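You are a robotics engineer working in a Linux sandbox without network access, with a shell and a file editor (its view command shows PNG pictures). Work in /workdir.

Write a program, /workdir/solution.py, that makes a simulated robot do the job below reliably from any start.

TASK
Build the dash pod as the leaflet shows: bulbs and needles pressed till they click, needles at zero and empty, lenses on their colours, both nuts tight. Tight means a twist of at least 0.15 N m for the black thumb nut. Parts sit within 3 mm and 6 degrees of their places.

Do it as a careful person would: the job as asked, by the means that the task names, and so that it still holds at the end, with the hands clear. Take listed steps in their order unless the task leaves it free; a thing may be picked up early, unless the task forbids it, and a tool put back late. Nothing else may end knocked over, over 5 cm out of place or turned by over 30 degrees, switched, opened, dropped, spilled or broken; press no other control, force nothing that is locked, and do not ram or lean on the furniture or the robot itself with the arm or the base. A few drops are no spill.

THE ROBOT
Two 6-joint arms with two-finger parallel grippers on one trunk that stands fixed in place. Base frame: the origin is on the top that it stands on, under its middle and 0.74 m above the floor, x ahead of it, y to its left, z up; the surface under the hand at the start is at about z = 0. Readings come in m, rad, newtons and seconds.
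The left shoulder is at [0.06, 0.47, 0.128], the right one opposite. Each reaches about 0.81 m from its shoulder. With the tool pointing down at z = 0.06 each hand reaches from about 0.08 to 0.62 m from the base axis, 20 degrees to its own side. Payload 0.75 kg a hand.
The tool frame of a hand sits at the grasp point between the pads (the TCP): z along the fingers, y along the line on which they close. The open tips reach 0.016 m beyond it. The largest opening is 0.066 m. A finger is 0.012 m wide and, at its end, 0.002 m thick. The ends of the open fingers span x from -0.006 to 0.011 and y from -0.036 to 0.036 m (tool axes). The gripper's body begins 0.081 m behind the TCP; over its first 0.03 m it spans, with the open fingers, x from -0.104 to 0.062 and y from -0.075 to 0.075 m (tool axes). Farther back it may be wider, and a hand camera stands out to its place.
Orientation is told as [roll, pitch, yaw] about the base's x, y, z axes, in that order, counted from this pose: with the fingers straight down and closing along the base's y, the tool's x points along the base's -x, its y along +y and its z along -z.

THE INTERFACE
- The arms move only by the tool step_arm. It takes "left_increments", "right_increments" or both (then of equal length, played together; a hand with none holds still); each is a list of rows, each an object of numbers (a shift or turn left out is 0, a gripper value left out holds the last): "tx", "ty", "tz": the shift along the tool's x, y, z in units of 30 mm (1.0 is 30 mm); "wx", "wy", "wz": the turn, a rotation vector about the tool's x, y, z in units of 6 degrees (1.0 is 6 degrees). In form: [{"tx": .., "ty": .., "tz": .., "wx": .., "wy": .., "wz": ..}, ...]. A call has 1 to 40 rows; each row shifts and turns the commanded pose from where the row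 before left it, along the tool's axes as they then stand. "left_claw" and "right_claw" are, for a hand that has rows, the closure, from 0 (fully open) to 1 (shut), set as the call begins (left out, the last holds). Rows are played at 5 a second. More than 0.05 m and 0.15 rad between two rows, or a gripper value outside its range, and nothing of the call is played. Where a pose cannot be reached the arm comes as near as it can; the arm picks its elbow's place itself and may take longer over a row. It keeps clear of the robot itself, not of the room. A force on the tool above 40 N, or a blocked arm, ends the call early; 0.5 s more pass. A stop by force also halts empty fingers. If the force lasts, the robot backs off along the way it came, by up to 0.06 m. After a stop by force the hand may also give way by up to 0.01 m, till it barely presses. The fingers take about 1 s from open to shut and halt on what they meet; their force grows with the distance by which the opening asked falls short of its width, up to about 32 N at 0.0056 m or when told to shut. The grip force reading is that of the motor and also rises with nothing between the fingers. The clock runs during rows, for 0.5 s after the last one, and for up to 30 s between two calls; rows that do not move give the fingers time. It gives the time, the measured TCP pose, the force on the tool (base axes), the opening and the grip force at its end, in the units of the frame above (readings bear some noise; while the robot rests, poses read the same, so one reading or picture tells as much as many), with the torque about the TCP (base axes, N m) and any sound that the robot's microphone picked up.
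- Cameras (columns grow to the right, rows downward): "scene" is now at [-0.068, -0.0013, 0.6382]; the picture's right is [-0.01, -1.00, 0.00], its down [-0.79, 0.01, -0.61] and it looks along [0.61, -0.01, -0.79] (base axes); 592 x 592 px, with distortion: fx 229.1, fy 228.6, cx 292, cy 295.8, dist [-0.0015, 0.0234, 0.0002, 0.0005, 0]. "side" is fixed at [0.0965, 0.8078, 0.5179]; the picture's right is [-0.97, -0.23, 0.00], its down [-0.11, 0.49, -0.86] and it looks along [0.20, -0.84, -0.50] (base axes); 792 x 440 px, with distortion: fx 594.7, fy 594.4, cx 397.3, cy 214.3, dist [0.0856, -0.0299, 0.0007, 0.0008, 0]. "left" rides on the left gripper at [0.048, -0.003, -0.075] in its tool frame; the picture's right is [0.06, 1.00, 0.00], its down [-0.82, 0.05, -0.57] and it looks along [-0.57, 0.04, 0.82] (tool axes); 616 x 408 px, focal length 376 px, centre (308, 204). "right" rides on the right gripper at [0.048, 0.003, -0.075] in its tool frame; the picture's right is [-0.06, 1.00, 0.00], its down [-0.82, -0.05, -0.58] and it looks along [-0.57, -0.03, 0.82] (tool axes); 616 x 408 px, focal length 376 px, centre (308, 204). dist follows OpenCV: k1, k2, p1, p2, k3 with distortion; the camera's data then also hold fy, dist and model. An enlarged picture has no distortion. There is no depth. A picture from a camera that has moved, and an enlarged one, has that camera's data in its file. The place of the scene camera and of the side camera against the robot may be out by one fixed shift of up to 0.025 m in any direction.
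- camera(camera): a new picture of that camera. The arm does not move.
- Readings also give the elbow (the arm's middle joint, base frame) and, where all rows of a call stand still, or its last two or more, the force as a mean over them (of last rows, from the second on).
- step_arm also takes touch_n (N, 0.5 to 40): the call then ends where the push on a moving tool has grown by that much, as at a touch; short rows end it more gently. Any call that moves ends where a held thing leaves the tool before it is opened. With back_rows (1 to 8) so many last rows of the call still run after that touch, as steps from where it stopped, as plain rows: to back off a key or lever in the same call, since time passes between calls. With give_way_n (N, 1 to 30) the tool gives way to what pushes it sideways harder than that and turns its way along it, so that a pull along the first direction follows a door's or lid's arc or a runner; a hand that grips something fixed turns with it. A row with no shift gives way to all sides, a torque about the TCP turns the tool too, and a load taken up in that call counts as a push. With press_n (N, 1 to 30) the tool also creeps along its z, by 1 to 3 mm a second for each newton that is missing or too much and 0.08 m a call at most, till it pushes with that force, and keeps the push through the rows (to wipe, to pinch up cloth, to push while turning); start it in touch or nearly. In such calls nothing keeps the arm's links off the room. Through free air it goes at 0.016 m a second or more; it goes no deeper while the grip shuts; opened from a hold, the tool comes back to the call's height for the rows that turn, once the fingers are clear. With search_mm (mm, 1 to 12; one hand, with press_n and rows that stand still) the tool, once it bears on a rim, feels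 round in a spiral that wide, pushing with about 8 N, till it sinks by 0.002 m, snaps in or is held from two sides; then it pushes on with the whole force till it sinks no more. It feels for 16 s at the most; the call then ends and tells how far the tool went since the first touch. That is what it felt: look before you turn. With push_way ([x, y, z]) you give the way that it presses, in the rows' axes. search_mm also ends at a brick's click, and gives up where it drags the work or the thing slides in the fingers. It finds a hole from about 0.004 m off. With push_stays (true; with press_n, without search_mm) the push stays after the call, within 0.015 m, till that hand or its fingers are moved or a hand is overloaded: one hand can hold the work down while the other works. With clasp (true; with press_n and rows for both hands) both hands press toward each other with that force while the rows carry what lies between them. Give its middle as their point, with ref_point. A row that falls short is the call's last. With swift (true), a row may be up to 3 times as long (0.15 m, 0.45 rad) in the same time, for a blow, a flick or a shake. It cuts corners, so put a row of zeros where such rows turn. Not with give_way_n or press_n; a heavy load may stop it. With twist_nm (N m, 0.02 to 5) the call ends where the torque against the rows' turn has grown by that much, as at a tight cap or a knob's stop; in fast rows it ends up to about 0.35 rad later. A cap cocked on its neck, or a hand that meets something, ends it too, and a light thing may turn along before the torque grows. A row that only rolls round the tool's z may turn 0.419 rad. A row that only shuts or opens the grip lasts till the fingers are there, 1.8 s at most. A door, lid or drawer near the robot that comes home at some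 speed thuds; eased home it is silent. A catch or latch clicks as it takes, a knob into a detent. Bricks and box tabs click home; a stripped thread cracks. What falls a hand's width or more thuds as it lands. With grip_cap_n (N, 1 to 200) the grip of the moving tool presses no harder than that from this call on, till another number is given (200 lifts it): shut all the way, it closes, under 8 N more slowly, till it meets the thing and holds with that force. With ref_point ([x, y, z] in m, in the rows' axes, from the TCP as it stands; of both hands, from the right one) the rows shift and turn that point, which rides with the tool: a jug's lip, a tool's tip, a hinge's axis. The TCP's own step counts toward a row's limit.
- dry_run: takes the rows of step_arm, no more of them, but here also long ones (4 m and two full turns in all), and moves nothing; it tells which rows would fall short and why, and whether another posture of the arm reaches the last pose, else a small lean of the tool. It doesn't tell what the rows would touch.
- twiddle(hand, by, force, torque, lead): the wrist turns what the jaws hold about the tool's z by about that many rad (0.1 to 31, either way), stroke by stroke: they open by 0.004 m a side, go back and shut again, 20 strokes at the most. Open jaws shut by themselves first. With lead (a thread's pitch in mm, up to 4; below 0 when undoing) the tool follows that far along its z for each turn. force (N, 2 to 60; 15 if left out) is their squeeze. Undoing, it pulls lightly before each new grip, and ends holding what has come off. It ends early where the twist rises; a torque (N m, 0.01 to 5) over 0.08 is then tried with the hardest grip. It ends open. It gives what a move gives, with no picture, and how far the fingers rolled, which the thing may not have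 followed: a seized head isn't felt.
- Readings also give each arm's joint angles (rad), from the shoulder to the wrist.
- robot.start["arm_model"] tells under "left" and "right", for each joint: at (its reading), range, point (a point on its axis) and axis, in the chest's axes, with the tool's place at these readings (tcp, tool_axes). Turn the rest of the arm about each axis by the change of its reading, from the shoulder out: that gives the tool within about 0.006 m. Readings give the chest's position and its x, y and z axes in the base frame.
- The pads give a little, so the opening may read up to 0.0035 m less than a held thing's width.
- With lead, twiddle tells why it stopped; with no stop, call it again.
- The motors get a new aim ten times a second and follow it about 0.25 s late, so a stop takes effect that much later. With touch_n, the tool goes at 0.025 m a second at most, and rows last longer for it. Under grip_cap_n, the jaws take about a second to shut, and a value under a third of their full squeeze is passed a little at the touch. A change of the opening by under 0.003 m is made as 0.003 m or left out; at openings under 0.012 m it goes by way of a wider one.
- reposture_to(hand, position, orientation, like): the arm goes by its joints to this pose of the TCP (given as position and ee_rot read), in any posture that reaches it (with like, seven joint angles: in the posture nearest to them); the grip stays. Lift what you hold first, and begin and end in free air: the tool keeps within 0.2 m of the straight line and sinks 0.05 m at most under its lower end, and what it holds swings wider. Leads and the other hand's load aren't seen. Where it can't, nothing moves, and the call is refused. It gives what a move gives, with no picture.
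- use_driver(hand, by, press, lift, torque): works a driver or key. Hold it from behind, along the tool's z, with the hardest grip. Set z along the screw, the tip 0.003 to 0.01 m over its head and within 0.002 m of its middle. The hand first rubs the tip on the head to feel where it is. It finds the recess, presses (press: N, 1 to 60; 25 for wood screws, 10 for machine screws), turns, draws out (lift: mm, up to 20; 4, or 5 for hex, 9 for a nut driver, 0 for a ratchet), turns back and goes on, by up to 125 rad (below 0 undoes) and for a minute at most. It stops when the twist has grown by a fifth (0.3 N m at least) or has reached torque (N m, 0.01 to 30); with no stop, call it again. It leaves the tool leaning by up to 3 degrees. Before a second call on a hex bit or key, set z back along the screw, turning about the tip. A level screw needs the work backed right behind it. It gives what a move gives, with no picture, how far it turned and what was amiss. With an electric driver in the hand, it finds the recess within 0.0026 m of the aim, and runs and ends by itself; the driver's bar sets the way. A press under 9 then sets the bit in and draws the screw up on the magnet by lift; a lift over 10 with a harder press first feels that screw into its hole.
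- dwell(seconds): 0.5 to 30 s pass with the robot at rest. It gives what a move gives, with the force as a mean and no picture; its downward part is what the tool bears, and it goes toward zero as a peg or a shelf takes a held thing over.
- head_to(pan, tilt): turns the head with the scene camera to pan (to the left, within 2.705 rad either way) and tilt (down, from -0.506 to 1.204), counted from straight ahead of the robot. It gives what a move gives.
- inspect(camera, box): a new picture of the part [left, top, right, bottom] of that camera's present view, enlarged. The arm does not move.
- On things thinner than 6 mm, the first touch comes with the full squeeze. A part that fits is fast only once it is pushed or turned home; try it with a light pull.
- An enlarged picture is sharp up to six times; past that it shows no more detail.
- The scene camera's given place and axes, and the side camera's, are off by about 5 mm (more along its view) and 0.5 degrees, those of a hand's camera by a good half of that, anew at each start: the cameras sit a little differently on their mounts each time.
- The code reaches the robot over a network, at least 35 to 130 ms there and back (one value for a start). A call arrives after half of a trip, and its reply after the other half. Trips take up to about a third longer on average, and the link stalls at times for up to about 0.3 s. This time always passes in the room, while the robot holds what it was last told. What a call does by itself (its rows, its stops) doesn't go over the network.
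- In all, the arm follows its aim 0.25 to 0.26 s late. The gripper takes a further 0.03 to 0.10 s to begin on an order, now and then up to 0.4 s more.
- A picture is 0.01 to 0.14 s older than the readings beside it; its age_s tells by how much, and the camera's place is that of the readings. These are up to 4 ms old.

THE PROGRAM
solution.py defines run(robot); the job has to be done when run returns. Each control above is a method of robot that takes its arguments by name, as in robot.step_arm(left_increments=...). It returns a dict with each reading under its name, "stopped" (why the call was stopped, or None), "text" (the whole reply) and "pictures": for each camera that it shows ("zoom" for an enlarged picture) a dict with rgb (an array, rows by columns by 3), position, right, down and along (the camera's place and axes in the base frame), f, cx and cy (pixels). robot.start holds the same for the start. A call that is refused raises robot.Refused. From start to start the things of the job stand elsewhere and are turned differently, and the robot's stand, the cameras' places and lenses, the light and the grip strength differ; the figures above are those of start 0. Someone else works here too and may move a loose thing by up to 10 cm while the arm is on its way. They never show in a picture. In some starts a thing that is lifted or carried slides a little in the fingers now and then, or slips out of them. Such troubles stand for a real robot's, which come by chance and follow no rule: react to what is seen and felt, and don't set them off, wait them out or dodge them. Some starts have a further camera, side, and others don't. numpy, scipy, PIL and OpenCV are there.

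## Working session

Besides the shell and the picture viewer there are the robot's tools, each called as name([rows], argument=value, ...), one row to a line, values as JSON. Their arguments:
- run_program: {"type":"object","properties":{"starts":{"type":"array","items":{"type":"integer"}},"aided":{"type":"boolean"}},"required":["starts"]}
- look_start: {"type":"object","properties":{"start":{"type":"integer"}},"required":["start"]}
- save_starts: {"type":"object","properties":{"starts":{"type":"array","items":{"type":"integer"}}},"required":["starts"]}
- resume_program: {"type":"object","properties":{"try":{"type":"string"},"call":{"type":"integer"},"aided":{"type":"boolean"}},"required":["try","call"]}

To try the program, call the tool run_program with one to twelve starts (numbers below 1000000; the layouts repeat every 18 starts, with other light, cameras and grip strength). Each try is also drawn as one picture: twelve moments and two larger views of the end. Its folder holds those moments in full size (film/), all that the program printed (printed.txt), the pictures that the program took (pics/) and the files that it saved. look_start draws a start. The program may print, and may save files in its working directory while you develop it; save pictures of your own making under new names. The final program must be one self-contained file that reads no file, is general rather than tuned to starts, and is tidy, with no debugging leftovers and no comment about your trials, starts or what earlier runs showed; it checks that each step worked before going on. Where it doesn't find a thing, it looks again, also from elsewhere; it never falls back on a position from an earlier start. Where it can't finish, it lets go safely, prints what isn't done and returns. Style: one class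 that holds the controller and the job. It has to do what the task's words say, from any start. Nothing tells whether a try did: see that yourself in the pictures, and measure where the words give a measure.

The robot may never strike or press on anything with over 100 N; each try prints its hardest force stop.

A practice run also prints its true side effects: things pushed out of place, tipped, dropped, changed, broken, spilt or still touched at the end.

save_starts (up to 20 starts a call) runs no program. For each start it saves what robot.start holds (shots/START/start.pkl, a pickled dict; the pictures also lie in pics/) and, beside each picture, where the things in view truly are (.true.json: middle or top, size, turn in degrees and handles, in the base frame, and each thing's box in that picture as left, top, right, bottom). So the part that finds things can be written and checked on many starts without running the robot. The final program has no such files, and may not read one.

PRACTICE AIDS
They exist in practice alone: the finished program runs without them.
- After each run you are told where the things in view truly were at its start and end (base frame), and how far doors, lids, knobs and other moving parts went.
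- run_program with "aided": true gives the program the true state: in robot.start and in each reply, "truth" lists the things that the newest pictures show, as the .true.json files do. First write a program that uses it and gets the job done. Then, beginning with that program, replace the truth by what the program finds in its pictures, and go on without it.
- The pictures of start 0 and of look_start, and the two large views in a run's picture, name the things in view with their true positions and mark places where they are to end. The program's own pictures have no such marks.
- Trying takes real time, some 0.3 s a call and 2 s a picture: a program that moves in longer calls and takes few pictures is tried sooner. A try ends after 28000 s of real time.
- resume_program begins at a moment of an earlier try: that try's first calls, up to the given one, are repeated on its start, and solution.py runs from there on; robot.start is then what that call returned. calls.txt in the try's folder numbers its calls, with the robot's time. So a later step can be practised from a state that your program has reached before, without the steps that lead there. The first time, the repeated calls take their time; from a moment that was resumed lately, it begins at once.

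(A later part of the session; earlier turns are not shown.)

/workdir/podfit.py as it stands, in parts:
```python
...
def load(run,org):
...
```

```bash
cd /workdir && cat podfit.py && cat vt.py && cat fingfit.py && cat mont.py grid.py
```

```text
from vt import *
import sys
from scipy.optimize import least_squares
from scipy import ndimage as ndi
np.set_printoptions(precision=2,suppress=True,linewidth=200)
PAR=dict(bx=140,by=350,pz=18,px0=-55,px1=81,py=113,fz=21,sx=-22,sy1=52,sy2=17.3,dr=12.5,sz=28,sr=7,si=4,s5x=11,s5y=-16,
 gx=29,gy=27,gz=28,go=33.5,gi=30.5,fx=36,fy=-50,fo=23.5,fi=20.5,wz=36,wx0=-42,wx1=70,wy0=76,wy1=94,wr=14,wt=3,
 ox=28,oy=97,oz=36,orr=8.5,dx0=-45,dx1=72,dy=104,dz=18.5,drr=4,rz=23,rx0=-112,rx1=-88,ry0=132,ry1=318,hr=4,lx0=-130,lx1=-112,ly=60,
 cz=18,cf0=-68,cb1=92,cy=30,cs1=125,cx0=-13,cx1=37)
def circle(x,y,z,r,pol,n,a0=0,a1=360):
    a=np.radians(a0+(a1-a0)*(np.arange(n)+.5)/n); c,s=np.cos(a),np.sin(a)
    return np.c_[x+r*c,y+r*s,z+0*a,-s,c,0*a,pol+0*a]
def line(A,B,pol,n,t0=0.04,t1=0.96):
    A=np.array(A,float);B=np.array(B,float);t=np.linspace(t0,t1,n)[:,None]; d=(B-A)/np.linalg.norm(B-A)
    return np.c_[A+(B-A)*t,np.tile(d,(n,1)),np.full(n,pol)]
def rect(x0,x1,y0,y1,z,pol,nx,ny):
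    V=[(x0,y0,z),(x1,y0,z),(x1,y1,z),(x0,y1,z)]
    return np.vstack([line(V[i],V[(i+1)%4],pol,(nx,ny)[i%2]) for i in range(4)])
def rtrap(x0,x1,y0,y1,r,inset,z,pol):
    # corner centres; y0,y1 are the centres' |y|+r
    C=np.array([(x0+r,-(y0-r)),(x1-r,-(y1-r)),(x1-r,y1-r),(x0+r,y0-r)]); out=[]; rr=r-inset
    ang=[np.arctan2(*(C[(i+1)%4]-C[i])[::-1])-np.pi/2 for i in range(4)]
    for i in range(4):
        n=np.array([np.cos(ang[i]),np.sin(ang[i])]); j=(i+1)%4
        out.append(line(np.r_[C[i]+rr*n,z],np.r_[C[j]+rr*n,z],pol,(16,26)[i%2]))
        a0=np.degrees(ang[i]); out.append(circle(*C[j],z,rr,pol,6,a0,a0+(np.degrees(ang[j])-a0)%360))
    return np.vstack(out)
def model(P):
    class p: pass
    p.__dict__; p=type('p',(),P); E={}
    S=[(p.sx,p.sy1),(p.sx,p.sy2),(p.sx,-p.sy2),(p.sx,-p.sy1)]
    E['disc']=np.vstack([circle(x,y,p.fz,p.dr,0,24) for x,y in S])
    S.append((p.s5x,p.s5y))
    E['sock']=np.vstack([circle(x,y,p.sz,p.sr,0,16) for x,y in S])
    E['sockin']=np.vstack([circle(x,y,p.sz-0.5,p.si,-1,12) for x,y in S])
    E['ring']=np.vstack([circle(p.gx,p.gy,p.gz,p.go,1,40,100,440),circle(p.gx,p.gy,p.gz,p.gi,-1,40,100,440),circle(p.fx,p.fy,p.gz,p.fo,1,30,-75,255),circle(p.fx,p.fy,p.gz,p.fi,-1,30,-75,255)])
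    E['wall']=np.vstack([rtrap(p.wx0,p.wx1,p.wy0,p.wy1,p.wr,0,p.wz,1),rtrap(p.wx0,p.wx1,p.wy0,p.wy1,p.wr,p.wt,p.wz,-1)])
    E['post']=np.vstack([circle(p.ox,s*p.oy,p.oz,p.orr,1,16) for s in(1,-1)])
    E['dot']=np.vstack([circle(x,s*p.dy,p.dz,p.drr,1,10) for s in(1,-1) for x in(p.dx0,p.dx1)])
    E['plate']=rect(p.px0,p.px1,-p.py,p.py,p.pz,0,20,30)
    E['board']=rect(-p.bx,p.bx,-p.by,p.by,12,1,25,60)
    E['hole']=np.vstack([circle(-100,145+40*i,p.rz,p.hr,-1,10) for i in range(5)])
    E['rack']=rect(p.rx0,p.rx1,p.ry0,p.ry1,p.rz,1,4,20)
    E['label']=rect(p.lx0,p.lx1,-p.ly,p.ly,12.2,1,4,16)
    M=np.vstack(list(E.values())); M[:,:3]*=1e-3
    return M,np.concatenate([[k]*len(v) for k,v in E.items()])
def heightmap(P):
    p=type('p',(),P); X,Y=np.meshgrid(np.arange(-200,200,.5),np.arange(-400,400,.5),indexing='ij'); H=np.zeros(X.shape,np.float32)
    def put(m,z): H[m]=np.maximum(H[m],z)
    box=lambda x0,x1,y0,y1:(X>x0)&(X<x1)&(Y>y0)&(Y<y1)
    put(box(-p.bx,p.bx,-p.by,p.by),12);put(box(p.px0,p.px1,-p.py,p.py),p.pz);put(box(p.rx0,p.rx1,p.ry0,p.ry1),p.rz)
    put(box(p.cf0,p.cb1,-p.cy,p.cy),p.cz);put(box(p.cx0,p.cx1,-p.cs1,p.cs1),p.cz)
    def poly(ins):
        m=np.zeros(X.shape,np.uint8); V=rtrap(p.wx0,p.wx1,p.wy0,p.wy1,p.wr,ins,0,0)
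        cv2.fillPoly(m,[np.c_[(V[:,1]+400)*2,(V[:,0]+200)*2].round().astype(np.int32)],1); return m>0
    put(poly(0),p.fz); put(poly(0)&~poly(p.wt),p.wz)
    D=lambda x,y:np.hypot(X-x,Y-y)
    for x,y in [(p.sx,p.sy1),(p.sx,p.sy2),(p.sx,-p.sy2),(p.sx,-p.sy1),(p.s5x,p.s5y)]: d=D(x,y); put((d<p.sr)&(d>p.si+.7),p.sz)
    d=D(p.gx,p.gy);put((d<p.go)&(d>p.gi),p.gz);d=D(p.fx,p.fy);put((d<p.fo)&(d>p.fi),p.gz)
    for s in(1,-1): d=D(p.ox,s*p.oy); put(d<p.orr,p.oz); put(d<4.5,75)
    return H*1e-3
def visible(H,X,c):
    d=c-X; d=d/d[:,2:]; t=np.r_[np.arange(0.0012,0.02,0.0006),np.arange(0.02,0.064,0.002)]
    Q=X[:,None]+d[:,None]*t[:,None]; i=np.clip(((Q[...,0]+.2)*2000).round().astype(int),0,799); j=np.clip(((Q[...,1]+.4)*2000).round().astype(int),0,1599)
    return (H[i,j]<Q[...,2]-0.0002).all(1)
def sample(img,U): return cv2.remap(img,U[...,0].astype(np.float32),U[...,1].astype(np.float32),cv2.INTER_LINEAR,borderMode=cv2.BORDER_REPLICATE)
def normals(c,M):
    u=c.proj(M[:,:3]); t=c.proj(M[:,:3]+M[:,3:6]*1e-4)-u; t/=np.linalg.norm(t,axis=1)[:,None]+1e-12
    return u,np.c_[t[:,1],-t[:,0]]   # points to the inside (left of the tangent seen from above)
def usable(c,M,H):
    u=c.proj(M[:,:3]); h,w=c.rgb.shape[:2]
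    ok=((M[:,:3]-c.p)@c.R[:,2]>0.03)&(u[:,0]>5)&(u[:,0]<w-6)&(u[:,1]>5)&(u[:,1]<h-6)
    if c.mask is not None: ok[ok]=c.mask[u[ok,1].astype(int),u[ok,0].astype(int)]==0
    ok[ok]=visible(H,M[ok,:3],c.p); return ok
def measure(c,M,rng):
    u,n=normals(c,M); s=np.arange(-rng-1.5,rng+1.6,.5); t=np.c_[-n[:,1],n[:,0]]
    pr=sum(sample(c.img,u[:,None]+n[:,None]*s[:,None]+k*t[:,None]) for k in(-1,0,1))/3
    g=pr[:,2:]-pr[:,:-2]; s=s[1:-1]; mag=np.sqrt((g*g).mean(2)); sg=np.sign(g.sum(2))
    mag=np.where((M[:,6:7]*sg)<0,0,mag)
    pk=(mag[:,1:-1]>=mag[:,:-2])&(mag[:,1:-1]>mag[:,2:]); sc=pk*np.minimum(mag[:,1:-1],12)*np.exp(-.5*(s[1:-1]/(rng*.8))**2)
    k=sc.argmax(1)+1; i=np.arange(len(k)); a,b,cc=mag[i,k-1],mag[i,k],mag[i,k+1]
    off=s[k]+.5*np.clip(.5*(a-cc)/(a-2*b+cc-1e-9),-1,1)
    return u+n*off[:,None],n,np.clip((b-2.5)/8,0,1)*(sc.max(1)>0)
def posejac(c,X,n):
    d=(X-c.p)@c.R; g=np.c_[n*c.f/d[:,2:],-(n*d[:,:2]).sum(1)*c.f/d[:,2]**2]@c.R.T
    return np.c_[-g,-np.cross(X-c.p,g)],g
def refine(c,M,H,rngs=(6,4,3,2,2)):
    for rng in rngs:
        ok=usable(c,M,H); m=M[ok]
        if len(m)<30: return 0,9
        v,n,w0=measure(c,m,rng)
        for it in range(4):
            r=((v-c.proj(m[:,:3]))*n).sum(1); w=w0/(1+(r/(rng*.25))**2)**2
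            J,_=posejac(c,m[:,:3],n); x=np.linalg.solve(J.T@(J*w[:,None])+np.diag([3e4]*3+[3e2]*3),J.T@(w*r))
            c.p=c.p+x[:3]; c.R=Rot.from_rotvec(x[3:]).as_matrix()@c.R
    c.obs=(np.where(ok)[0],v,n,w0)
    return ok.sum(),(w0*(np.abs(r)<.7)).sum()/ok.sum()
def coarse(c,M,H,span=48):
    m=M[usable(c,M,H)]; u,n=normals(c,m); k=0.5
    g=cv2.GaussianBlur(cv2.resize(c.img,None,fx=k,fy=k,interpolation=cv2.INTER_AREA).mean(2),(0,0),.7)
    gx=cv2.Sobel(g,cv2.CV_32F,1,0)/8;gy=cv2.Sobel(g,cv2.CV_32F,0,1)/8; mg=np.hypot(gx,gy)+4; gx/=mg;gy/=mg
    if c.mask is not None: mm=cv2.resize(c.mask,g.shape[::-1])>0; gx[mm]=0;gy[mm]=0
    sp=int(span*k); pad=sp+40; gx=np.pad(gx,pad);gy=np.pad(gy,pad); best=(-1,)
    Wx=np.lib.stride_tricks.sliding_window_view(gx,(2*sp+1,)*2);Wy=np.lib.stride_tricks.sliding_window_view(gy,(2*sp+1,)*2)
    u0=u.mean(0); sel=m[:,6]!=0; u=u[sel][::2];n=(n*m[:,6:7])[sel][::2].astype(np.float32)
    for a in np.radians(np.arange(-6,7,1.5)):
      for sc in(.94,.97,1,1.03,1.06):
        A=sc*np.array([[np.cos(a),-np.sin(a)],[np.sin(a),np.cos(a)]]); q=(((u-u0)@A.T+u0+.5)*k-.5).round().astype(int)+pad-sp
        q=np.clip(q,0,[Wx.shape[1]-1,Wx.shape[0]-1])
        S=np.tensordot(n[:,0],Wx[q[:,1],q[:,0]],1)+np.tensordot(n[:,1],Wy[q[:,1],q[:,0]],1)
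        i,j=np.unravel_index(S.argmax(),S.shape)
        if S[i,j]>best[0]: best=(S[i,j],A,np.array([j-sp,i-sp])/k)
    u=c.proj(m[:,:3]); v=(u-u0)@best[1].T+u0+best[2]
    for it in range(5):
        r=v-c.proj(m[:,:3]); J=np.vstack([posejac(c,m[:,:3],np.tile(e,(len(m),1)))[0] for e in np.eye(2)])
        x=np.linalg.solve(J.T@J+np.diag([3e7]*3+[3e5]*3),J.T@r.T.ravel()); c.p=c.p+x[:3]; c.R=Rot.from_rotvec(x[3:]).as_matrix()@c.R
def draw(c,M,H,sc=2):
    im=cv2.resize(c.rgb[:,:,::-1],None,fx=sc,fy=sc,interpolation=cv2.INTER_CUBIC)
    for u in c.proj(M[usable(c,M,H),:3]): cv2.circle(im,tuple((((u+.5)*sc-.5)*16).astype(int).tolist()),16,(0,0,255),-1,cv2.LINE_AA,4)
    return im
def load(run,org):
    L=pickle.load(open(run+'/log.pkl','rb')); C=[]; masks={}
    for h in('left','right'):
        st=np.array([e['pic']['rgb'].max(2) for e in L if e['cam']==h and e['box'] is None])
        if len(st): masks[h]=cv2.dilate((np.percentile(st,85,axis=0)<115).astype(np.uint8),np.ones((11,11)))
    for e in L:
        if e['cam']=='scene' and e['box'] is None: continue
        c=Cam(e['pic']); c.e=e; c.p=c.p-org; c.p0=c.p.copy(); c.R0=c.R.copy(); c.img=cv2.GaussianBlur(c.rgb.astype(np.float32),(0,0),.7); c.mask=masks.get(e['cam'])
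        if c.mask is not None and e['box'] is not None:
            k=375.8/c.f; c.mask=cv2.warpAffine(c.mask,np.array([[k,0,308-k*c.c[0]],[0,k,204-k*c.c[1]]]),(616,408),flags=cv2.WARP_INVERSE_MAP|cv2.INTER_NEAREST)
        C.append(c)
    return C
if __name__=='__main__':
    C=load('runs/005_start7',np.array([.35,-.01,0])); M,N=model(PAR);H=heightmap(PAR); ims=[]
    for c in [c for c in C if c.e['tag']=='full'][::8]:
        coarse(c,M,H); print(refine(c,M,H),(c.p-c.p0)*1e3,np.degrees(Rot.from_matrix(c.R@c.R0.T).as_rotvec())); ims.append(draw(c,M,H,1.3))
    from mont import mont; mont(ims,'tmp/a.png',2)
import numpy as np,cv2,json,pickle
from scipy.spatial.transform import Rotation as Rot
class Cam:
    def __init__(s,P,rgb=None):
        s.p=np.array(P['position'],float); s.R=Rot.from_matrix(np.array([P['right'],P['down'],P['along']]).T).as_matrix(); s.f=P['f']; s.c=np.array([P['cx'],P['cy']]); s.rgb=P['rgb'] if rgb is None else rgb
    def proj(s,X):
        d=(np.asarray(X)-s.p)@s.R; return s.c+s.f*d[...,:2]/d[...,2:]
    def ray(s,u):
        u=np.asarray(u,float); d=np.concatenate([(u-s.c)/s.f,np.ones(u.shape[:-1]+(1,))],-1)@s.R.T; return d/np.linalg.norm(d,axis=-1,keepdims=True)
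    def at(s,u,z):
        d=s.ray(u); return s.p+d*((z-s.p[2])/d[...,2:])
def loadpic(f): return Cam(json.load(open(f[:-4]+'.json')),cv2.imread(f)[:,:,::-1].copy())
from podfit import *
from devbase import R0,fk,ik
L=pickle.load(open('runs/009_start7/log.pkl','rb'))
def camtool(P,r,h,d=(0,0,0),w=(0,0,0)):
    c=Cam(P);p=np.array(r[h+'_position']);R=Rot.from_euler('xyz',r[h+'_ee_rot']).as_matrix()@R0
    c.p=R.T@(c.p-p)+np.array(d)*1e-3; c.R=Rot.from_rotvec(np.radians(w)).as_matrix()@R.T@c.R; c.c=c.c-.5; c.mask=None
    c.img=cv2.GaussianBlur(c.rgb.astype(np.float32),(0,0),.7); c.w=r[h+'_width']; return c
def fmodel(x,w):
    xa,xb,zt,ya,yo,xd,yd,xe,ye=x; out=[]
    for s in(1,-1):
        V=lambda a,b,c:np.array([a,s*(w*500+b),c])
        A,A2,B,D,E=V(xa,ya,zt),V(xa,yo,zt),V(xb,ya,zt),V(xd,yd,-50),V(xe,ye,-25)
        out+=[line(A,B,0,10,.1,.9),line(B,D,0,20,.03,.45),line(A2,E,0,20,.03,.55),line(A,A2,0,2,.35,.65)]
    M=np.vstack(out);M[:,:3]*=1e-3; return M
if __name__=='__main__':
  C=[camtool(e['pic'],e['r'],'left',[.85,.62,-2.08],[.04,0,0]) for e in L if e['tag'] in('open','openz') and e['r']['left_width']>0.005]
  x=np.array([9.3,-.8,16.7,-.1,1.3,-27,7,19,21.5,0,0,0,0])
  p0=C[0].p.copy();R00=C[0].R.copy()
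  def setc(x):
    for c in C: c.p=p0+np.array([0,x[9]*1e-3,0]); c.R=Rot.from_rotvec([x[10]*1e-3,0,x[11]*1e-3]).as_matrix()@R00
  for rng in(14,10,6,4,3,2,2):
    obs=[]; setc(x)
    for c in C:
        M=fmodel(x[:9],c.w); u=c.proj(M[:,:3]); ok=(u>5).all(1)&(u<[610,402]).all(1); obs.append((ok,)+measure(c,M[ok],rng))
    def f(x):
        setc(x); return np.r_[np.concatenate([((v-c.proj(fmodel(x[:9],c.w)[ok,:3]))*n).sum(1)*w for c,(ok,v,n,w) in zip(C,obs)]),x[10:]*.1]
    r=least_squares(f,x,loss='cauchy',f_scale=rng/6); x=r.x; print(x,np.median(np.abs(r.fun)))
  from mont import mont
  ims=[]
  for c in (C[0],C[3],C[6],C[7]):
    im=c.rgb[:,:,::-1].copy()
    for u in c.proj(fmodel(x[:9],c.w)[:,:3]): cv2.circle(im,tuple((u*16).astype(int).tolist()),16,(0,0,255),-1,cv2.LINE_AA,4)
    ims.append(im)
  mont(ims,'tmp/a.png',2)
  c=C[6]
  for u,xx in (((470,205),None),): pass
import sys,cv2,numpy as np
def mont(files,out,cols=2,scale=1.0,label=True):
    ims=[cv2.imread(f) if isinstance(f,str) else f for f in files]
    ims=[cv2.resize(i,None,fx=scale,fy=scale,interpolation=cv2.INTER_AREA if scale<1 else cv2.INTER_CUBIC) for i in ims]
    h=max(i.shape[0] for i in ims); w=max(i.shape[1] for i in ims)
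    rows=(len(ims)+cols-1)//cols
    M=np.zeros((rows*h,cols*w,3),np.uint8)
    for k,i in enumerate(ims):
        if label and isinstance(files[k],str): cv2.putText(i,files[k].split('/')[-1][:-4],(3,14),0,0.45,(0,255,255),1)
        M[k//cols*h:k//cols*h+i.shape[0],k%cols*w:k%cols*w+i.shape[1]]=i
    cv2.imwrite(out,M)
if __name__=='__main__':
    mont(sys.argv[4:],sys.argv[1],int(sys.argv[2]),float(sys.argv[3]))
import cv2,numpy as np
def crop(rgb,x0,y0,w,h,sc,gamma=1.0,step=10):
    im=(255*(rgb[y0:y0+h,x0:x0+w,::-1]/255.)**gamma).astype(np.uint8)
    im=cv2.resize(im,None,fx=sc,fy=sc,interpolation=cv2.INTER_CUBIC)
    for x in range((x0//step+1)*step,x0+w,step):
        X=int((x-x0+.5)*sc); cv2.putText(im,str(x),(X-10,10),0,.33,(0,0,255))
        for y in range((y0//step+1)*step,y0+h,step): cv2.circle(im,(X,int((y-y0+.5)*sc)),1,(0,0,255),-1)
    for y in range((y0//step+1)*step,y0+h,step): cv2.putText(im,str(y),(0,int((y-y0+.5)*sc)+4),0,.33,(0,0,255))
    return im
```

View /workdir/start0/pics/000_scene.png

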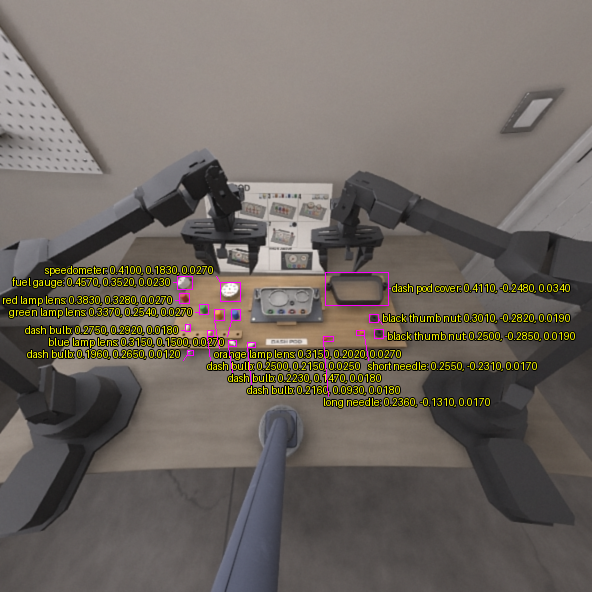

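```bash
cd /workdir && cat podfit3.py kinerr3.py exp.py; ls runs/003_start0/pics runs shots/0 shots/0/pics; python3 -c "
import pickle
P=pickle.load(open('tmp/P2.pkl','rb'));print({k:round(float(v),2) for k,v in P.items()})"; cat shots/0/pics/000_scene.true.json | head -c 3000
```

```text
from podfit import *
P=pickle.load(open('tmp/P.pkl','rb')); P.update(oy=96,sy1=51,ox=26,sx=-27,fy=-50,gx=26,cf0=-70,cb1=88,cs1=123,cx0=-16,cx1=35,cz=20)
C=load('runs/005_start7',np.array([.35,-.01,0]))+load('runs/005_start0',np.array([.35,-.01,0]))
C=[c for c in C if c.e['tag']!='small']
for c in C: c.c=c.c-0.5
M,N=model(P);H=heightmap(P)
prev=None
for c in C:
    if c.e['tag']=='full': coarse(c,M,H); refine(c,M,H); prev=c
    elif c.e['tag']=='zoom': c.p=prev.p.copy(); c.R=prev.R.copy()
    else: c.p=c.p+np.array([-7,-20.2,-4.1])*1e-3
for c in C:
    if c.e['cam']=='scene': coarse(c,M,H,60); refine(c,M,H)
keys=[k for k in P if k not in('oy','sy1','ox','sx','fy','cz','cf0','cb1','cy','cs1','cx0','cx1')]
for rng in (4,3,3,2,2,2,1.5,1.5):
    M,N=model(P);H=heightmap(P)
    dM=np.stack([(model({**P,k:P[k]+.01})[0][:,:3]-M[:,:3])/.01 for k in keys],-1)
    A=np.eye(len(keys))*0.5; b=np.zeros(len(keys)); Q=[]
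    for c in C:
        n_,q=refine(c,M,H,(rng,)); Q.append(q)
        if q>1 or q<0.15: continue
        idx,v,n,w0=c.obs; X=M[idx,:3]; r=((v-c.proj(X))*n).sum(1); w=w0/(1+(r/(rng*.3))**2)**2
        J,g=posejac(c,X,n); K=np.einsum('ni,nik->nk',g,dM[idx]); Jw=J*w[:,None]
        S=np.linalg.inv(J.T@Jw+np.eye(6)); B=K.T@Jw
        A+=K.T@(K*w[:,None])-B@S@B.T; b+=K.T@(w*r)-B@S@(Jw.T@r)
    x=np.linalg.solve(A,b)*1.3
    for k,d in zip(keys,x): P[k]+=d
    print(rng,np.percentile(Q,[0,10,50,90]),np.abs(x).max())
sd=np.sqrt(np.diag(np.linalg.inv(A)))*.5
print(', '.join('%s=%.2f(%.2f)'%(k,P[k],s) for k,s in zip(keys,sd)))
pickle.dump(P,open('tmp/P2.pkl','wb'))
from mont import mont; M,N=model(P); Z=[c for c in C if c.e['tag']=='zoom']; print([(c.p-c.p0).round(4).tolist() for c in C if c.e['cam']=='scene'][:10]); mont([draw(c,M,H,1.4) for c in (C[2],C[4],C[5],C[6])],'tmp/a.png',2)
from devbase import *
from scipy.optimize import least_squares
np.set_printoptions(precision=2,suppress=True,linewidth=200)
out=pickle.load(open('tmp/kin.pkl','rb'))
lg=lambda R:Rot.from_matrix(R).as_rotvec()
for st,D in out.items():
  mv=pickle.load(open(f'runs/005_start{st}/mv.pkl','rb'))
  for h in('left','right'):
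    E=[d for d in D if d['h']==h]
    T=[(np.array(d['r'][h+'_position']),Rot.from_euler('xyz',d['r'][h+'_ee_rot']).as_matrix()@R0) for d in E]
    Q=np.array([ik(h,*t) for t in T]); S={}; s=np.zeros(6)
    for m in mv:
        if m['h']==h: s=np.clip(s+(m['qr']-m['qb'])/0.002,-1,1); S[m['r']['time']]=s.copy()
    S=np.array([S[d['r']['time']] for d in E])
    cp=np.array([R.T@(d['p0']-p) for d,(p,R) in zip(E,T)]).mean(0); cR=Rot.from_matrix([R.T@d['R0'] for d,(p,R) in zip(E,T)]).mean().as_matrix()
    def res(x,mode):
        o=[]
        for q,d,s in zip(Q,E,S):
            dq=x[:6].copy()
            if mode in(1,3): dq=dq+x[12:18]*s
            if mode>1:
                W=fk(h,q); r=np.hypot(*(W[0]-.1*W[1][:,2]-shoulder(h))[:2]); dq[1]+=x[18]*(r-.45); dq[2]+=x[19]*(r-L1*np.sin(q[1]+DEL)-.3)
            p,R=fk(h,q+dq); pc=p+R@(cp+x[6:9])+(x[20:23] if mode>1 else 0); Rc=R@Rot.from_rotvec(x[9:12]).as_matrix()@cR
            o.append(np.r_[(pc-d['p'])*1e3,lg(Rc@d['R'].T)*250])
        return np.r_[np.ravel(o),x[6:9]/.003*.3,x[9:12]/.005*.3,x[12:]*.1]
    print('==',st,h)
    for mode in(1,2,3):
        r=least_squares(res,np.zeros(23),args=(mode,)); e=r.fun[:6*len(E)].reshape(-1,6)
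        print(mode,'cam',r.x[6:9]*1e3,'back mrad',r.x[12:18]*1e3,'grav',r.x[18:20]*1e3,'base',r.x[20:]*1e3,'rms mm',e[:,:3].std(0),'deg',np.degrees(e[:,3:].std(0)/250))
def run(robot):
    d=Dev(robot); rng=np.random.default_rng(1)
    d.move('right',np.array([0.25,-0.40,0.22]),R0)
    robot.head_to(pan=0,tilt=0.6)
    d.move('left',np.array([0.22,0.12,0.16]),ori(-60,0))
    for c in (0,.25,.5,.75,.9,1):
        d.move('left',*d.cmd['left'],claw=c,hold=6); print(c,d.r['left_width'],d.r['left_grip_force'])
        d.pic('left','open'); d.pic('left','openz',[158,70,458,270])
    for c in (1,0.7):
      for yaw in (0,-90):
        d.move('left',np.array([0.2,0.1,0.33]),ori(yaw,0),claw=c,hold=5)
        d.move('right',np.array([0.24,-0.12,0.36]),RX(80)@ori(90),claw=0)
        d.pic('right','side')
        P=d.pic('right','side'); u=proj(P,d.pose('left')[0]); d.pic('right','sidez',[u[0]-120,max(0,u[1]-80),u[0]+120,u[1]+80])
        P=d.pic('scene','side'); u=proj(P,d.pose('left')[0]+[0,0,0.08]); d.pic('scene','sidez',[u[0]-100,u[1]-100,u[0]+100,u[1]+100])
    d.save()
runs:
002_start1
003_start0
004_start0
005_start0
005_start7
006_start0
007_start0
008_start0
009_start7

runs/003_start0/pics:
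000_left.json
000_left.png
000_right.json
000_right.png
000_scene.json
000_scene.png
000_side.json
000_side.png
005_scene.json
005_scene.png
006_zoom.json
006_zoom.png
007_zoom.json
007_zoom.png
008_zoom.json
008_zoom.png
009_zoom.json
009_zoom.png
010_zoom.json
010_zoom.png
011_zoom.json
011_zoom.png
012_zoom.json
012_zoom.png
013_zoom.json
013_zoom.png
014_zoom.json
014_zoom.png
015_left.json
015_left.png
016_right.json
016_right.png

shots/0:
pics
start.pkl

shots/0/pics:
000_left.json
000_left.png
000_left.true.json
000_right.json
000_right.png
000_right.true.json
000_scene.json
000_scene.png
000_scene.true.json
000_side.json
000_side.png
000_side.true.json
{'bx': 139.33, 'by': 349.25, 'pz': 19.8, 'px0': -58.62, 'px1': 77.7, 'py': 112.54, 'fz': 26.24, 'sx': -27.0, 'sy1': 51.0, 'sy2': 17.0, 'dr': 12.37, 'sz': 33.24, 'sr': 7.51, 'si': 4.37, 's5x': 6.02, 's5y': -16.98, 'gx': 26.01, 'gy': 25.99, 'gz': 33.0, 'go': 33.51, 'gi': 30.19, 'fx': 32.02, 'fy': -50.0, 'fo': 23.55, 'fi': 20.18, 'wz': 37.95, 'wx0': -43.98, 'wx1': 66.07, 'wy0': 76.07, 'wy1': 89.95, 'wr': 18.29, 'wt': 3.52, 'ox': 26.0, 'oy': 96.0, 'oz': 38.13, 'orr': 9.56, 'dx0': -47.95, 'dx1': 68.09, 'dy': 103.01, 'dz': 20.33, 'drr': 4.2, 'rz': 19.82, 'rx0': -112.43, 'rx1': -87.5, 'ry0': 132.54, 'ry1': 317.38, 'hr': 4.38, 'lx0': -131.14, 'lx1': -112.94, 'ly': 60.25, 'cz': 20.0, 'cf0': -70.0, 'cb1': 88.0, 'cy': 30.0, 'cs1': 123.0, 'cx0': -16.0, 'cx1': 35.0}
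{"time_s": 0.0, "things": [{"name": "green lamp lens", "centre": [0.337, 0.254, 0.027], "size": [0.021, 0.021, 0.031], "yaw": -94.0, "tilt": 0, "foot_top_z": [0.012, 0.043], "box": [199, 304, 208, 314]}, {"name": "blue lamp lens", "centre": [0.315, 0.15, 0.027], "size": [0.021, 0.021, 0.031], "yaw": -90.0, "tilt": 0, "foot_top_z": [0.012, 0.043], "box": [231, 309, 240, 320]}, {"name": "red lamp lens", "centre": [0.383, 0.328, 0.027], "size": [0.021, 0.021, 0.031], "yaw": 93.0, "tilt": 0, "foot_top_z": [0.012, 0.043], "box": [179, 293, 189, 303]}, {"name": "orange lamp lens", "centre": [0.315, 0.202, 0.027], "size": [0.021, 0.021, 0.031], "yaw": -90.0, "tilt": 0, "foot_top_z": [0.012, 0.043], "box": [214, 309, 224, 320]}, {"name": "speedometer", "centre": [0.41, 0.183, 0.027], "size": [0.066, 0.06, 0.03], "yaw": -90.0, "tilt": 0, "foot_top_z": [0.012, 0.042], "box": [220, 282, 240, 301]}, {"name": "fuel gauge", "centre": [0.457, 0.352, 0.023], "size": [0.046, 0.04, 0.03], "yaw": -56.0, "tilt": 26, "foot_top_z": [-0.004, 0.049], "box": [177, 276, 192, 289]}, {"name": "dash pod cover", "centre": [0.411, -0.248, 0.034], "size": [0.211, 0.11, 0.044], "yaw": -90.0, "tilt": 0, "foot_top_z": [0.012, 0.056], "box": [325, 272, 388, 305]}, {"name": "dash bulb", "centre": [0.275, 0.292, 0.018], "size": [0.012, 0.012, 0.024], "yaw": 176.0, "tilt": 90, "foot_top_z": [0.012, 0.024], "box": [185, 324, 190, 331]}, {"name": "dash bulb", "centre": [0.196, 0.265, 0.012], "size": [0.012, 0.012, 0.024], "yaw": 180.0, "tilt": 180, "foot_top_z": [0.0, 0.024], "box": [187, 350, 193, 355]}, {"name": "dash bulb", "centre": [0.25, 0.215, 0.025], "size": [0.012, 0.012, 0.024], "yaw": -90.0, "tilt": 0, "foot_top_z": [0.013, 0.037], "box": [207, 330, 213, 336]}, {"name": "dash bulb", "centre": [0.223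, 0.147, 0.018], "size": [0.012, 0.012, 0.024], "yaw": 2.0, "tilt": 90, "foot_top_z": [0.012, 0.024], "box": [228, 340, 236, 346]}, {"name": "dash bulb", "centre": [0.216, 0.093, 0.018], "size": [0.012, 0.012, 0.024], "yaw": 51.0, "tilt": 90, "foot_top_z": [0.012, 0.024], "box": [247, 342, 255, 347]}, {"name": "long needle", "centre": [0.236, -0.131, 0.017], "size": [0.025, 0.025, 0.01], "yaw": 52.0, "tilt": 0, "foot_top_z": [0.012, 0.022], "box": [323, 336, 333, 341]}, {"name": "short needle", "centre": [0.255, -0.231, 0.017], "size": [0.022, 0.013, 0.01], "yaw": -90.0, "tilt": 0, "foot_top_z": [0.012, 0.022], "box": [356, 330, 364, 335]}, {"name": "black thumb nut", "centre": [0.25, -0.285, 0.019], "size": [0.024, 0.024, 0.014], "yaw": -90.0, "tilt": 0, "foot_top_z": [0.012, 0.026], "box": [374, 329, 383, 338]}, {"name": "black thumb nut", "centre": [0.301, -0.282, 0.019], "size": [0.024, 0.024, 0.014], "yaw": 83.0, "tilt": 0, "foot_top_z": [0.012, 0.026], "box": [369, 314, 378, 322]}]}
```

```bash
cd /workdir && python3 mont.py tmp/a.png 3 0.9 runs/003_start0/pics/00[6-9]_zoom.png runs/003_start0/pics/01[0-4]_zoom.png
```

```text
(no output)
```

View /workdir/tmp/a.png

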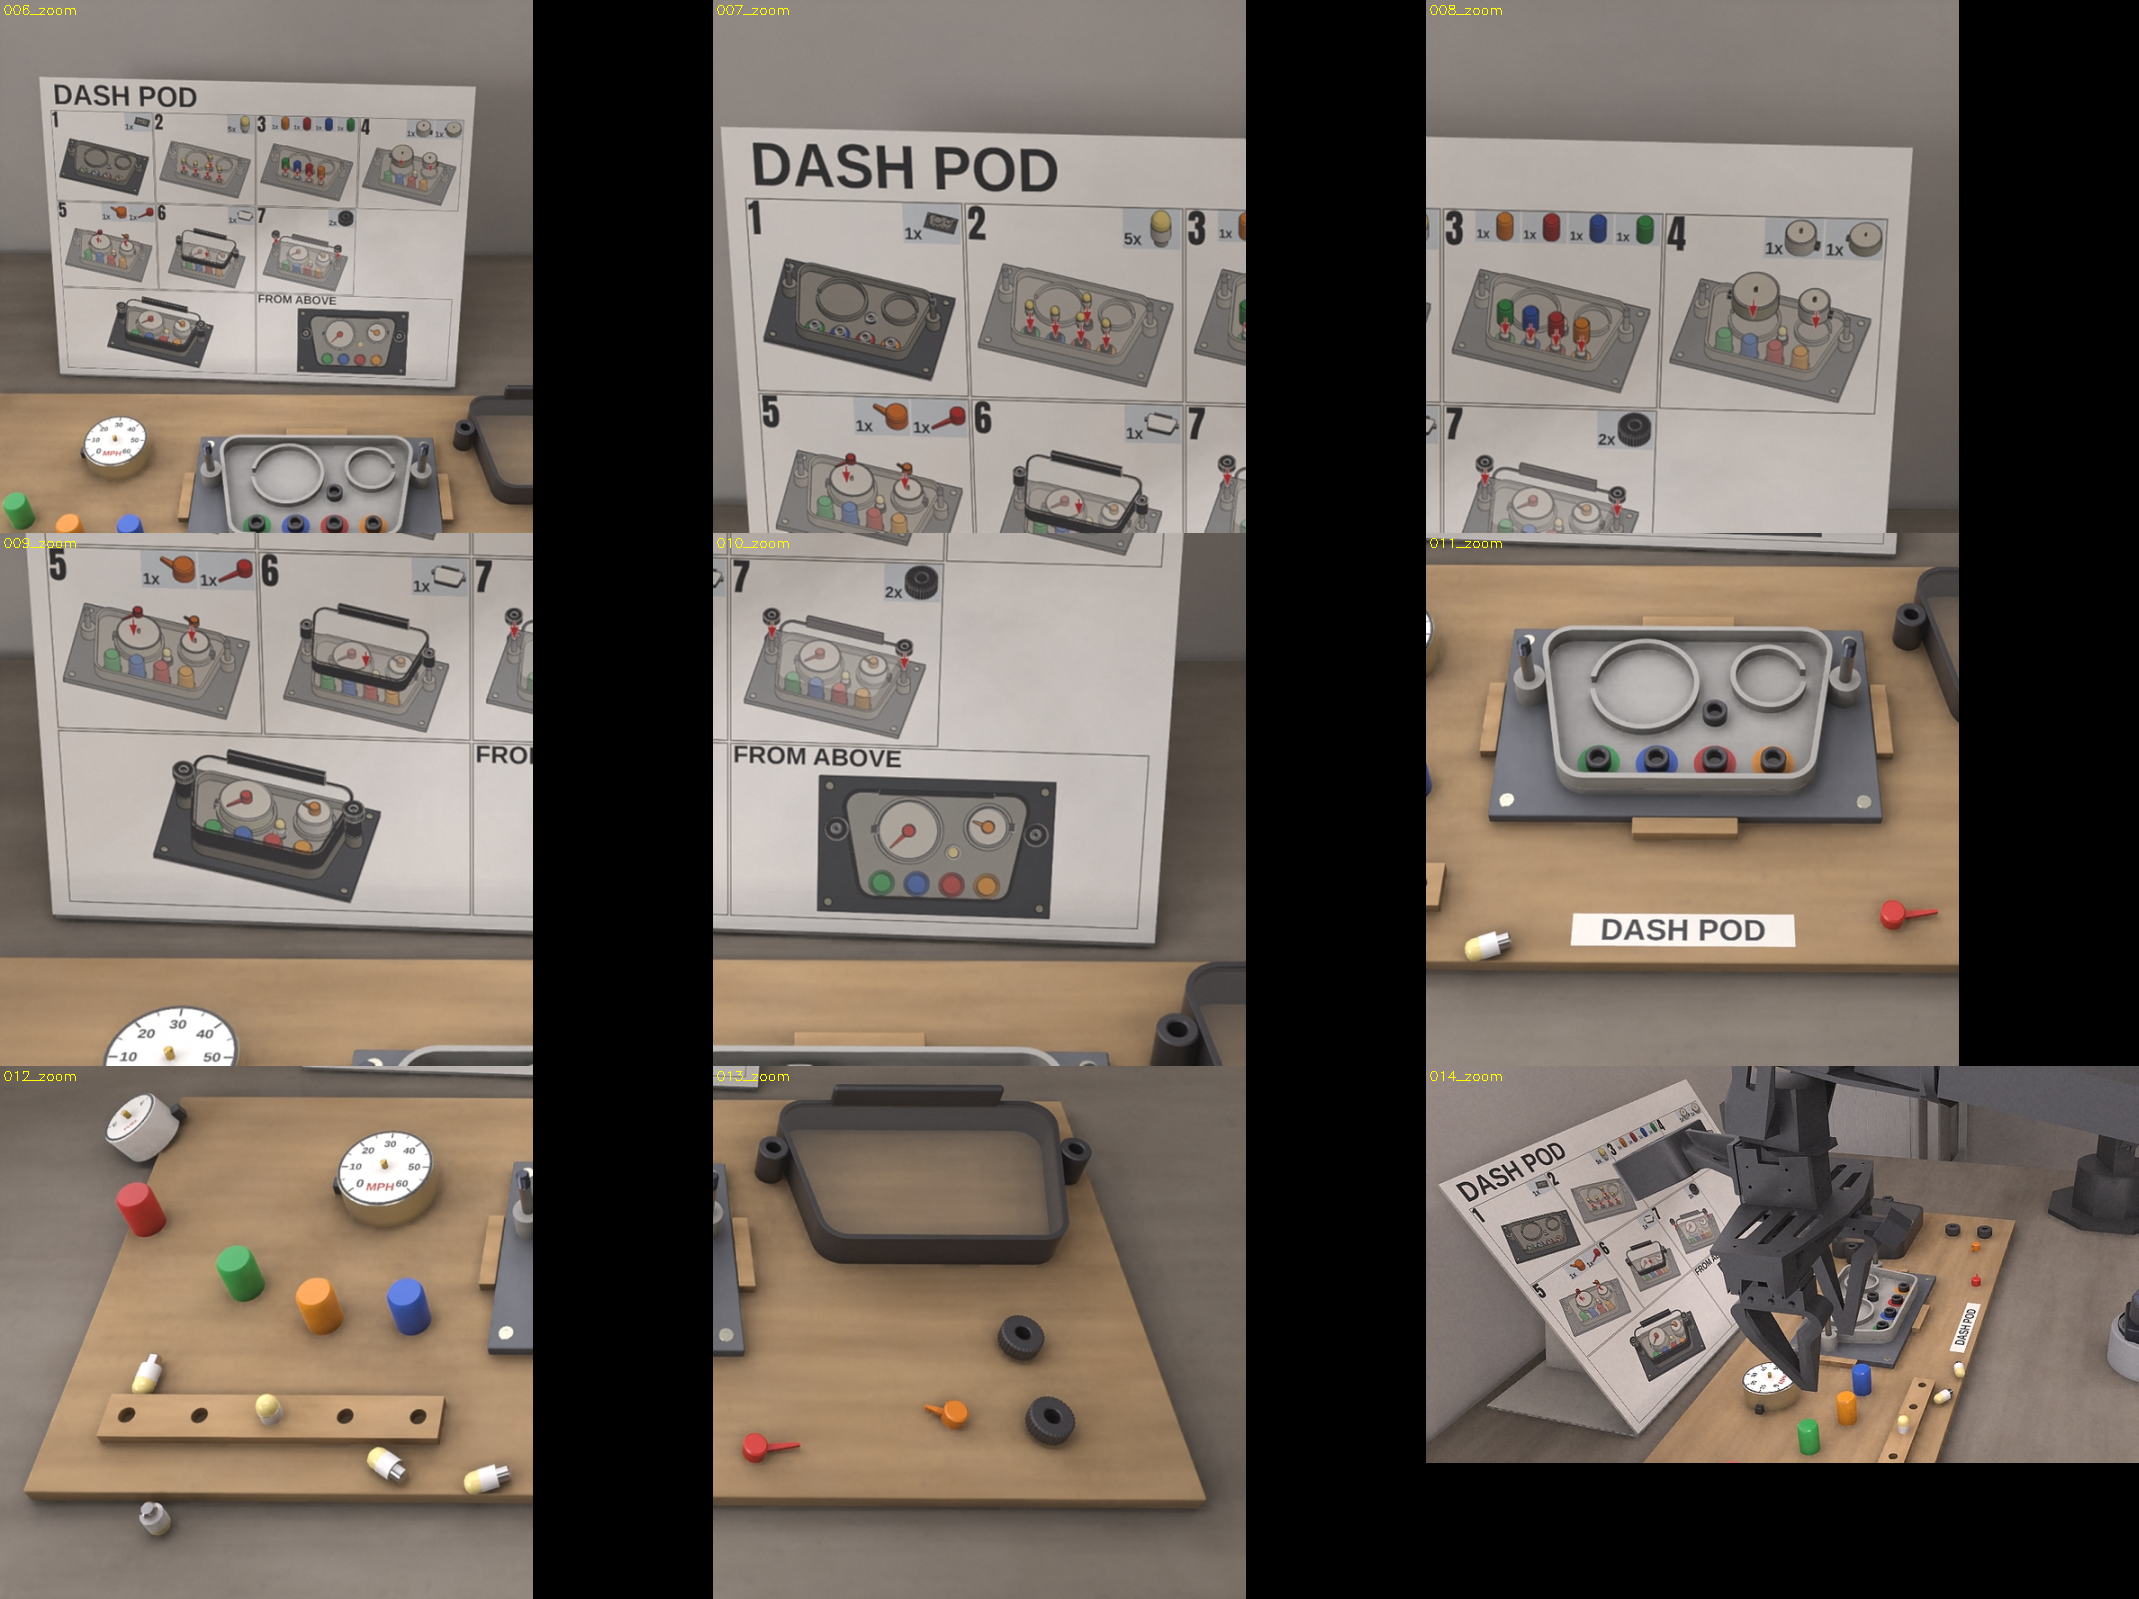

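```bash
cd /workdir && cat > lay.py <<'E'
import json,glob,numpy as np
for s in range(18):
    T={}
    for f in glob.glob(f'shots/{s}/pics/*.true.json'):
        for t in json.load(open(f))['things']: T[(t['name'],tuple(t['centre']))]=t
    o=[]
    for (n,c),t in sorted(T.items()):
        n={'dash bulb':'b','black thumb nut':'nut','dash pod cover':'cov','speedometer':'spd','fuel gauge':'fuel','long needle':'LN','short needle':'SN'}.get(n,n[:3])
        o.append('%s(%d,%d,%d y%d%s)'%(n,*[round(x*1000) for x in c],t['yaw'],' T%d'%t['tilt'] if t['tilt'] else ''))
    print(s,' '.join(o))
E
python3 lay.py
```

```text
0 nut(250,-285,19 y-90) nut(301,-282,19 y83) blu(315,150,27 y-90) b(196,265,12 y180 T180) b(216,93,18 y51 T90) b(223,147,18 y2 T90) b(250,215,25 y-90) b(275,292,18 y176 T90) cov(411,-248,34 y-90) fuel(457,352,23 y-56 T26) gre(337,254,27 y-94) LN(236,-131,17 y52) ora(315,202,27 y-90) red(383,328,27 y93) SN(255,-231,17 y-90) spd(410,183,27 y-90)
1 nut(251,-397,19 y119) nut(326,-400,19 y-128) blu(315,100,27 y-90) b(190,235,6 y162 T90) b(194,120,6 y147 T90) b(220,155,18 y167 T90) b(224,219,18 y-82 T90) b(235,66,18 y-105 T90) cov(411,-298,34 y-90) fuel(404,311,21 y-109 T18) gre(326,201,27 y-123) LN(217,-179,17 y140) ora(315,152,27 y-90) red(328,308,15 y-135) SN(251,-283,17 y-177) spd(440,111,27 y-140)
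2 nut(228,-321,19 y35) nut(321,-301,19 y-50) blu(295,82,27 y-2) b(145,200,6 y-34 T90) b(213,130,18 y27 T90) b(229,205,18 y13 T90) b(236,43,18 y123 T90) b(246,277,18 y8 T90) cov(411,-298,34 y-90) fuel(446,194,27 y-134) gre(361,221,27 y21) LN(211,-144,17 y-142) ora(330,178,27 y-50) red(290,251,27 y-5) SN(260,-225,17 y-48) spd(426,112,27 y89)
3 nut(255,-205,19 y11) nut(309,-183,19 y-175) blu(311,240,27 y27) b(201,314,6 y-154 T90) b(215,265,18 y45 T90) b(224,207,18 y-23 T90) b(250,275,25 y-90) b(256,428,18 y-86 T90) cov(447,-243,31 y4 T7) fuel(403,436,27 y-60) gre(345,353,27 y-5) LN(171,17,5 y-56) ora(315,302,27 y-90) red(307,466,10 y2 T90) SN(255,-69,17 y-150) spd(410,283,27 y-90)
4 nut(259,-282,19 y44) nut(305,-299,19 y-37) blu(315,200,27 y-90) b(213,181,18 y-2 T90) b(214,267,18 y51 T90) b(219,318,18 y15 T90) b(249,383,18 y1 T90) b(278,248,18 y-123 T90) cov(411,-198,34 y-90) fuel(448,310,27 y88) gre(330,313,27 y5) LN(249,-124,17 y-90) ora(315,252,27 y-90) red(368,413,10 y1 T90) SN(286,-166,17 y-90) spd(410,233,27 y-90)
5 nut(202,-204,19 y-130) nut(255,-255,19 y-90) blu(258,214,27 y-136) b(166,272,18 y-67 T90) b(168,159,18 y28 T90) b(199,363,18 y-89 T90) b(200,225,25 y-90) b(217,406,6 y-127 T90) cov(398,-276,32 y176 T6) fuel(384,362,27 y-37) gre(326,342,27 y-165) LN(171,-88,17 y118) ora(249,276,27 y51) red(298,421,10 y-4 T90) SN(216,-113,17 y-111) spd(343,232,27 y-172)
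6 nut(265,-233,19 y-69) nut(310,-227,19 y77) blu(315,200,27 y-90) b(220,285,18 y-87 T90) b(250,225,25 y-90) b(250,305,25 y-90) b(263,376,18 y1 T90) b(273,153,18 y10 T90) cov(411,-198,34 y-90) fuel(437,316,27 y104) gre(383,310,27 y115) LN(255,-98,17 y-177) ora(315,252,27 y-90) red(374,363,27 y79) SN(255,-181,17 y-90) spd(420,230,27 y-36)
7 nut(191,-266,12 y88 T90) nut(321,-339,19 y-111) blu(315,150,27 y-90) b(227,161,18 y8 T90) b(250,135,25 y-90) b(250,215,25 y-90) b(250,255,25 y-90) b(250,295,25 y-90) cov(411,-248,34 y-90) fuel(292,337,27 y-98) gre(424,260,27 y-6) LN(251,-147,17 y-171) ora(314,231,27 y79) red(417,334,27 y-154) SN(288,-247,17 y139) spd(410,183,27 y-90)
8 nut(216,-289,19 y162) nut(318,-282,19 y174) blu(315,200,27 y-90) b(213,174,18 y4 T90) b(224,268,18 y13 T90) b(242,381,18 y22 T90) b(250,225,25 y-90) b(250,305,25 y-90) cov(411,-198,34 y-90) fuel(427,378,27 y178) gre(334,289,27 y158) LN(249,-124,17 y-90) ora(315,252,27 y-90) red(330,405,15 y127) SN(255,-181,17 y-90) spd(446,212,27 y149)
9 nut(139,-346,19 y180) nut(207,-269,19 y9) blu(215,150,27 y-90) b(99,173,6 y155 T90) b(103,336,6 y8 T90) b(120,236,18 y54 T90) b(150,135,25 y-90) b(175,185,18 y55 T90) cov(311,-248,34 y-90) fuel(361,341,27 y135) gre(265,251,27 y66) LN(149,-174,17 y-90) ora(215,202,27 y-90) red(287,312,27 y-104) SN(189,-199,17 y95) spd(291,162,27 y-134)
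10 nut(242,-357,19 y-1) nut(295,-330,19 y-48) blu(315,150,27 y-90) b(196,322,6 y24 T90) b(218,176,18 y77 T90) b(225,125,18 y6 T90) b(272,269,18 y1 T90) b(273,211,18 y-23 T90) cov(411,-248,34 y-90) fuel(508,283,21 y-131 T21) gre(326,240,27 y-112) LN(186,-208,5 y97 T180) ora(315,202,27 y-90) red(380,332,27 y27) SN(266,-195,17 y41) spd(430,166,27 y51)
11 nut(212,-184,19 y-150) nut(312,-233,19 y136) blu(315,250,27 y-90) b(165,350,6 y146 T90) b(227,277,18 y23 T90) b(245,433,18 y-37 T90) b(273,311,18 y40 T90) b(276,377,18 y-45 T90) cov(411,-148,34 y-90) fuel(505,405,21 y-93 T24) gre(320,392,27 y-47) LN(216,-67,17 y-26) ora(357,339,27 y-175) red(291,467,10 y0 T90) SN(277,-147,17 y-162) spd(381,263,27 y-22)
12 nut(200,-285,19 y-90) nut(255,-305,19 y-90) blu(265,150,27 y-90) b(172,192,18 y33 T90) b(200,175,25 y-90) b(200,255,25 y-90) b(212,348,6 y-177 T90) b(228,145,18 y75 T90) cov(347,-270,34 y90) fuel(433,355,22 y72 T21) gre(287,283,27 y34) LN(140,-74,5 y21) ora(253,224,27 y-163) red(326,338,27 y118) SN(207,-147,17 y99) spd(345,200,27 y-108)
13 nut(192,-326,12 y96 T90) nut(323,-446,7 y3 T180) blu(315,100,27 y-90) b(193,86,6 y150 T90) b(200,107,9 y152 T126) b(250,165,25 y-90) b(250,205,25 y-90) b(278,261,18 y9 T90) cov(493,-369,31 y9 T6) fuel(385,263,27 y145) gre(302,217,27 y-67) LN(193,-189,5 y-7) ora(315,152,27 y-90) red(315,256,27 y-90) SN(285,-252,17 y111) spd(433,114,27 y-81)
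14 nut(214,-283,19 y-83) nut(326,-350,19 y-153) blu(315,150,27 y-90) b(217,91,18 y-2 T90) b(217,360,6 y65 T90) b(250,175,25 y-90) b(250,215,25 y-90) b(250,255,25 y-90) cov(411,-248,34 y-90) fuel(449,295,27 y80) gre(354,287,27 y98) LN(249,-174,17 y-90) ora(304,211,27 y138) red(394,306,27 y-157) SN(278,-217,17 y131) spd(395,186,27 y20)
15 nut(167,-256,19 y-29) nut(255,-218,19 y32) blu(265,200,27 y-90) b(175,228,18 y74 T90) b(192,139,18 y-77 T90) b(200,265,25 y-90) b(200,305,25 y-90) b(211,368,18 y57 T90) cov(361,-198,34 y-90) fuel(428,404,22 y-79 T23) gre(357,332,27 y-41) LN(206,-109,17 y22) ora(265,252,27 y-90) red(317,356,27 y179) SN(205,-181,17 y-90) spd(360,233,27 y-90)
16 nut(241,-380,19 y34) nut(319,-403,19 y50) blu(303,116,27 y20) b(226,134,18 y-42 T90) b(236,309,6 y82 T90) b(250,85,25 y-90) b(250,125,25 y-90) b(250,205,25 y-90) cov(411,-298,34 y-90) fuel(370,234,27 y163) gre(294,193,27 y-132) LN(249,-210,17 y60) ora(315,152,27 y-90) red(349,289,27 y32) SN(244,-296,17 y-140) spd(410,133,27 y-90)
17 nut(124,-274,19 y-154) nut(229,-303,19 y-92) blu(191,138,27 y32) b(78,306,6 y-133 T90) b(92,157,6 y-167 T90) b(113,114,18 y61 T90) b(150,175,25 y-90) b(160,372,6 y175 T90) cov(311,-248,34 y-90) fuel(409,335,21 y73 T22) gre(266,253,27 y-165) LN(137,-166,17 y85) ora(215,202,27 y-90) red(222,360,15 y-60) SN(174,-230,17 y81) spd(351,212,27 y176)
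```

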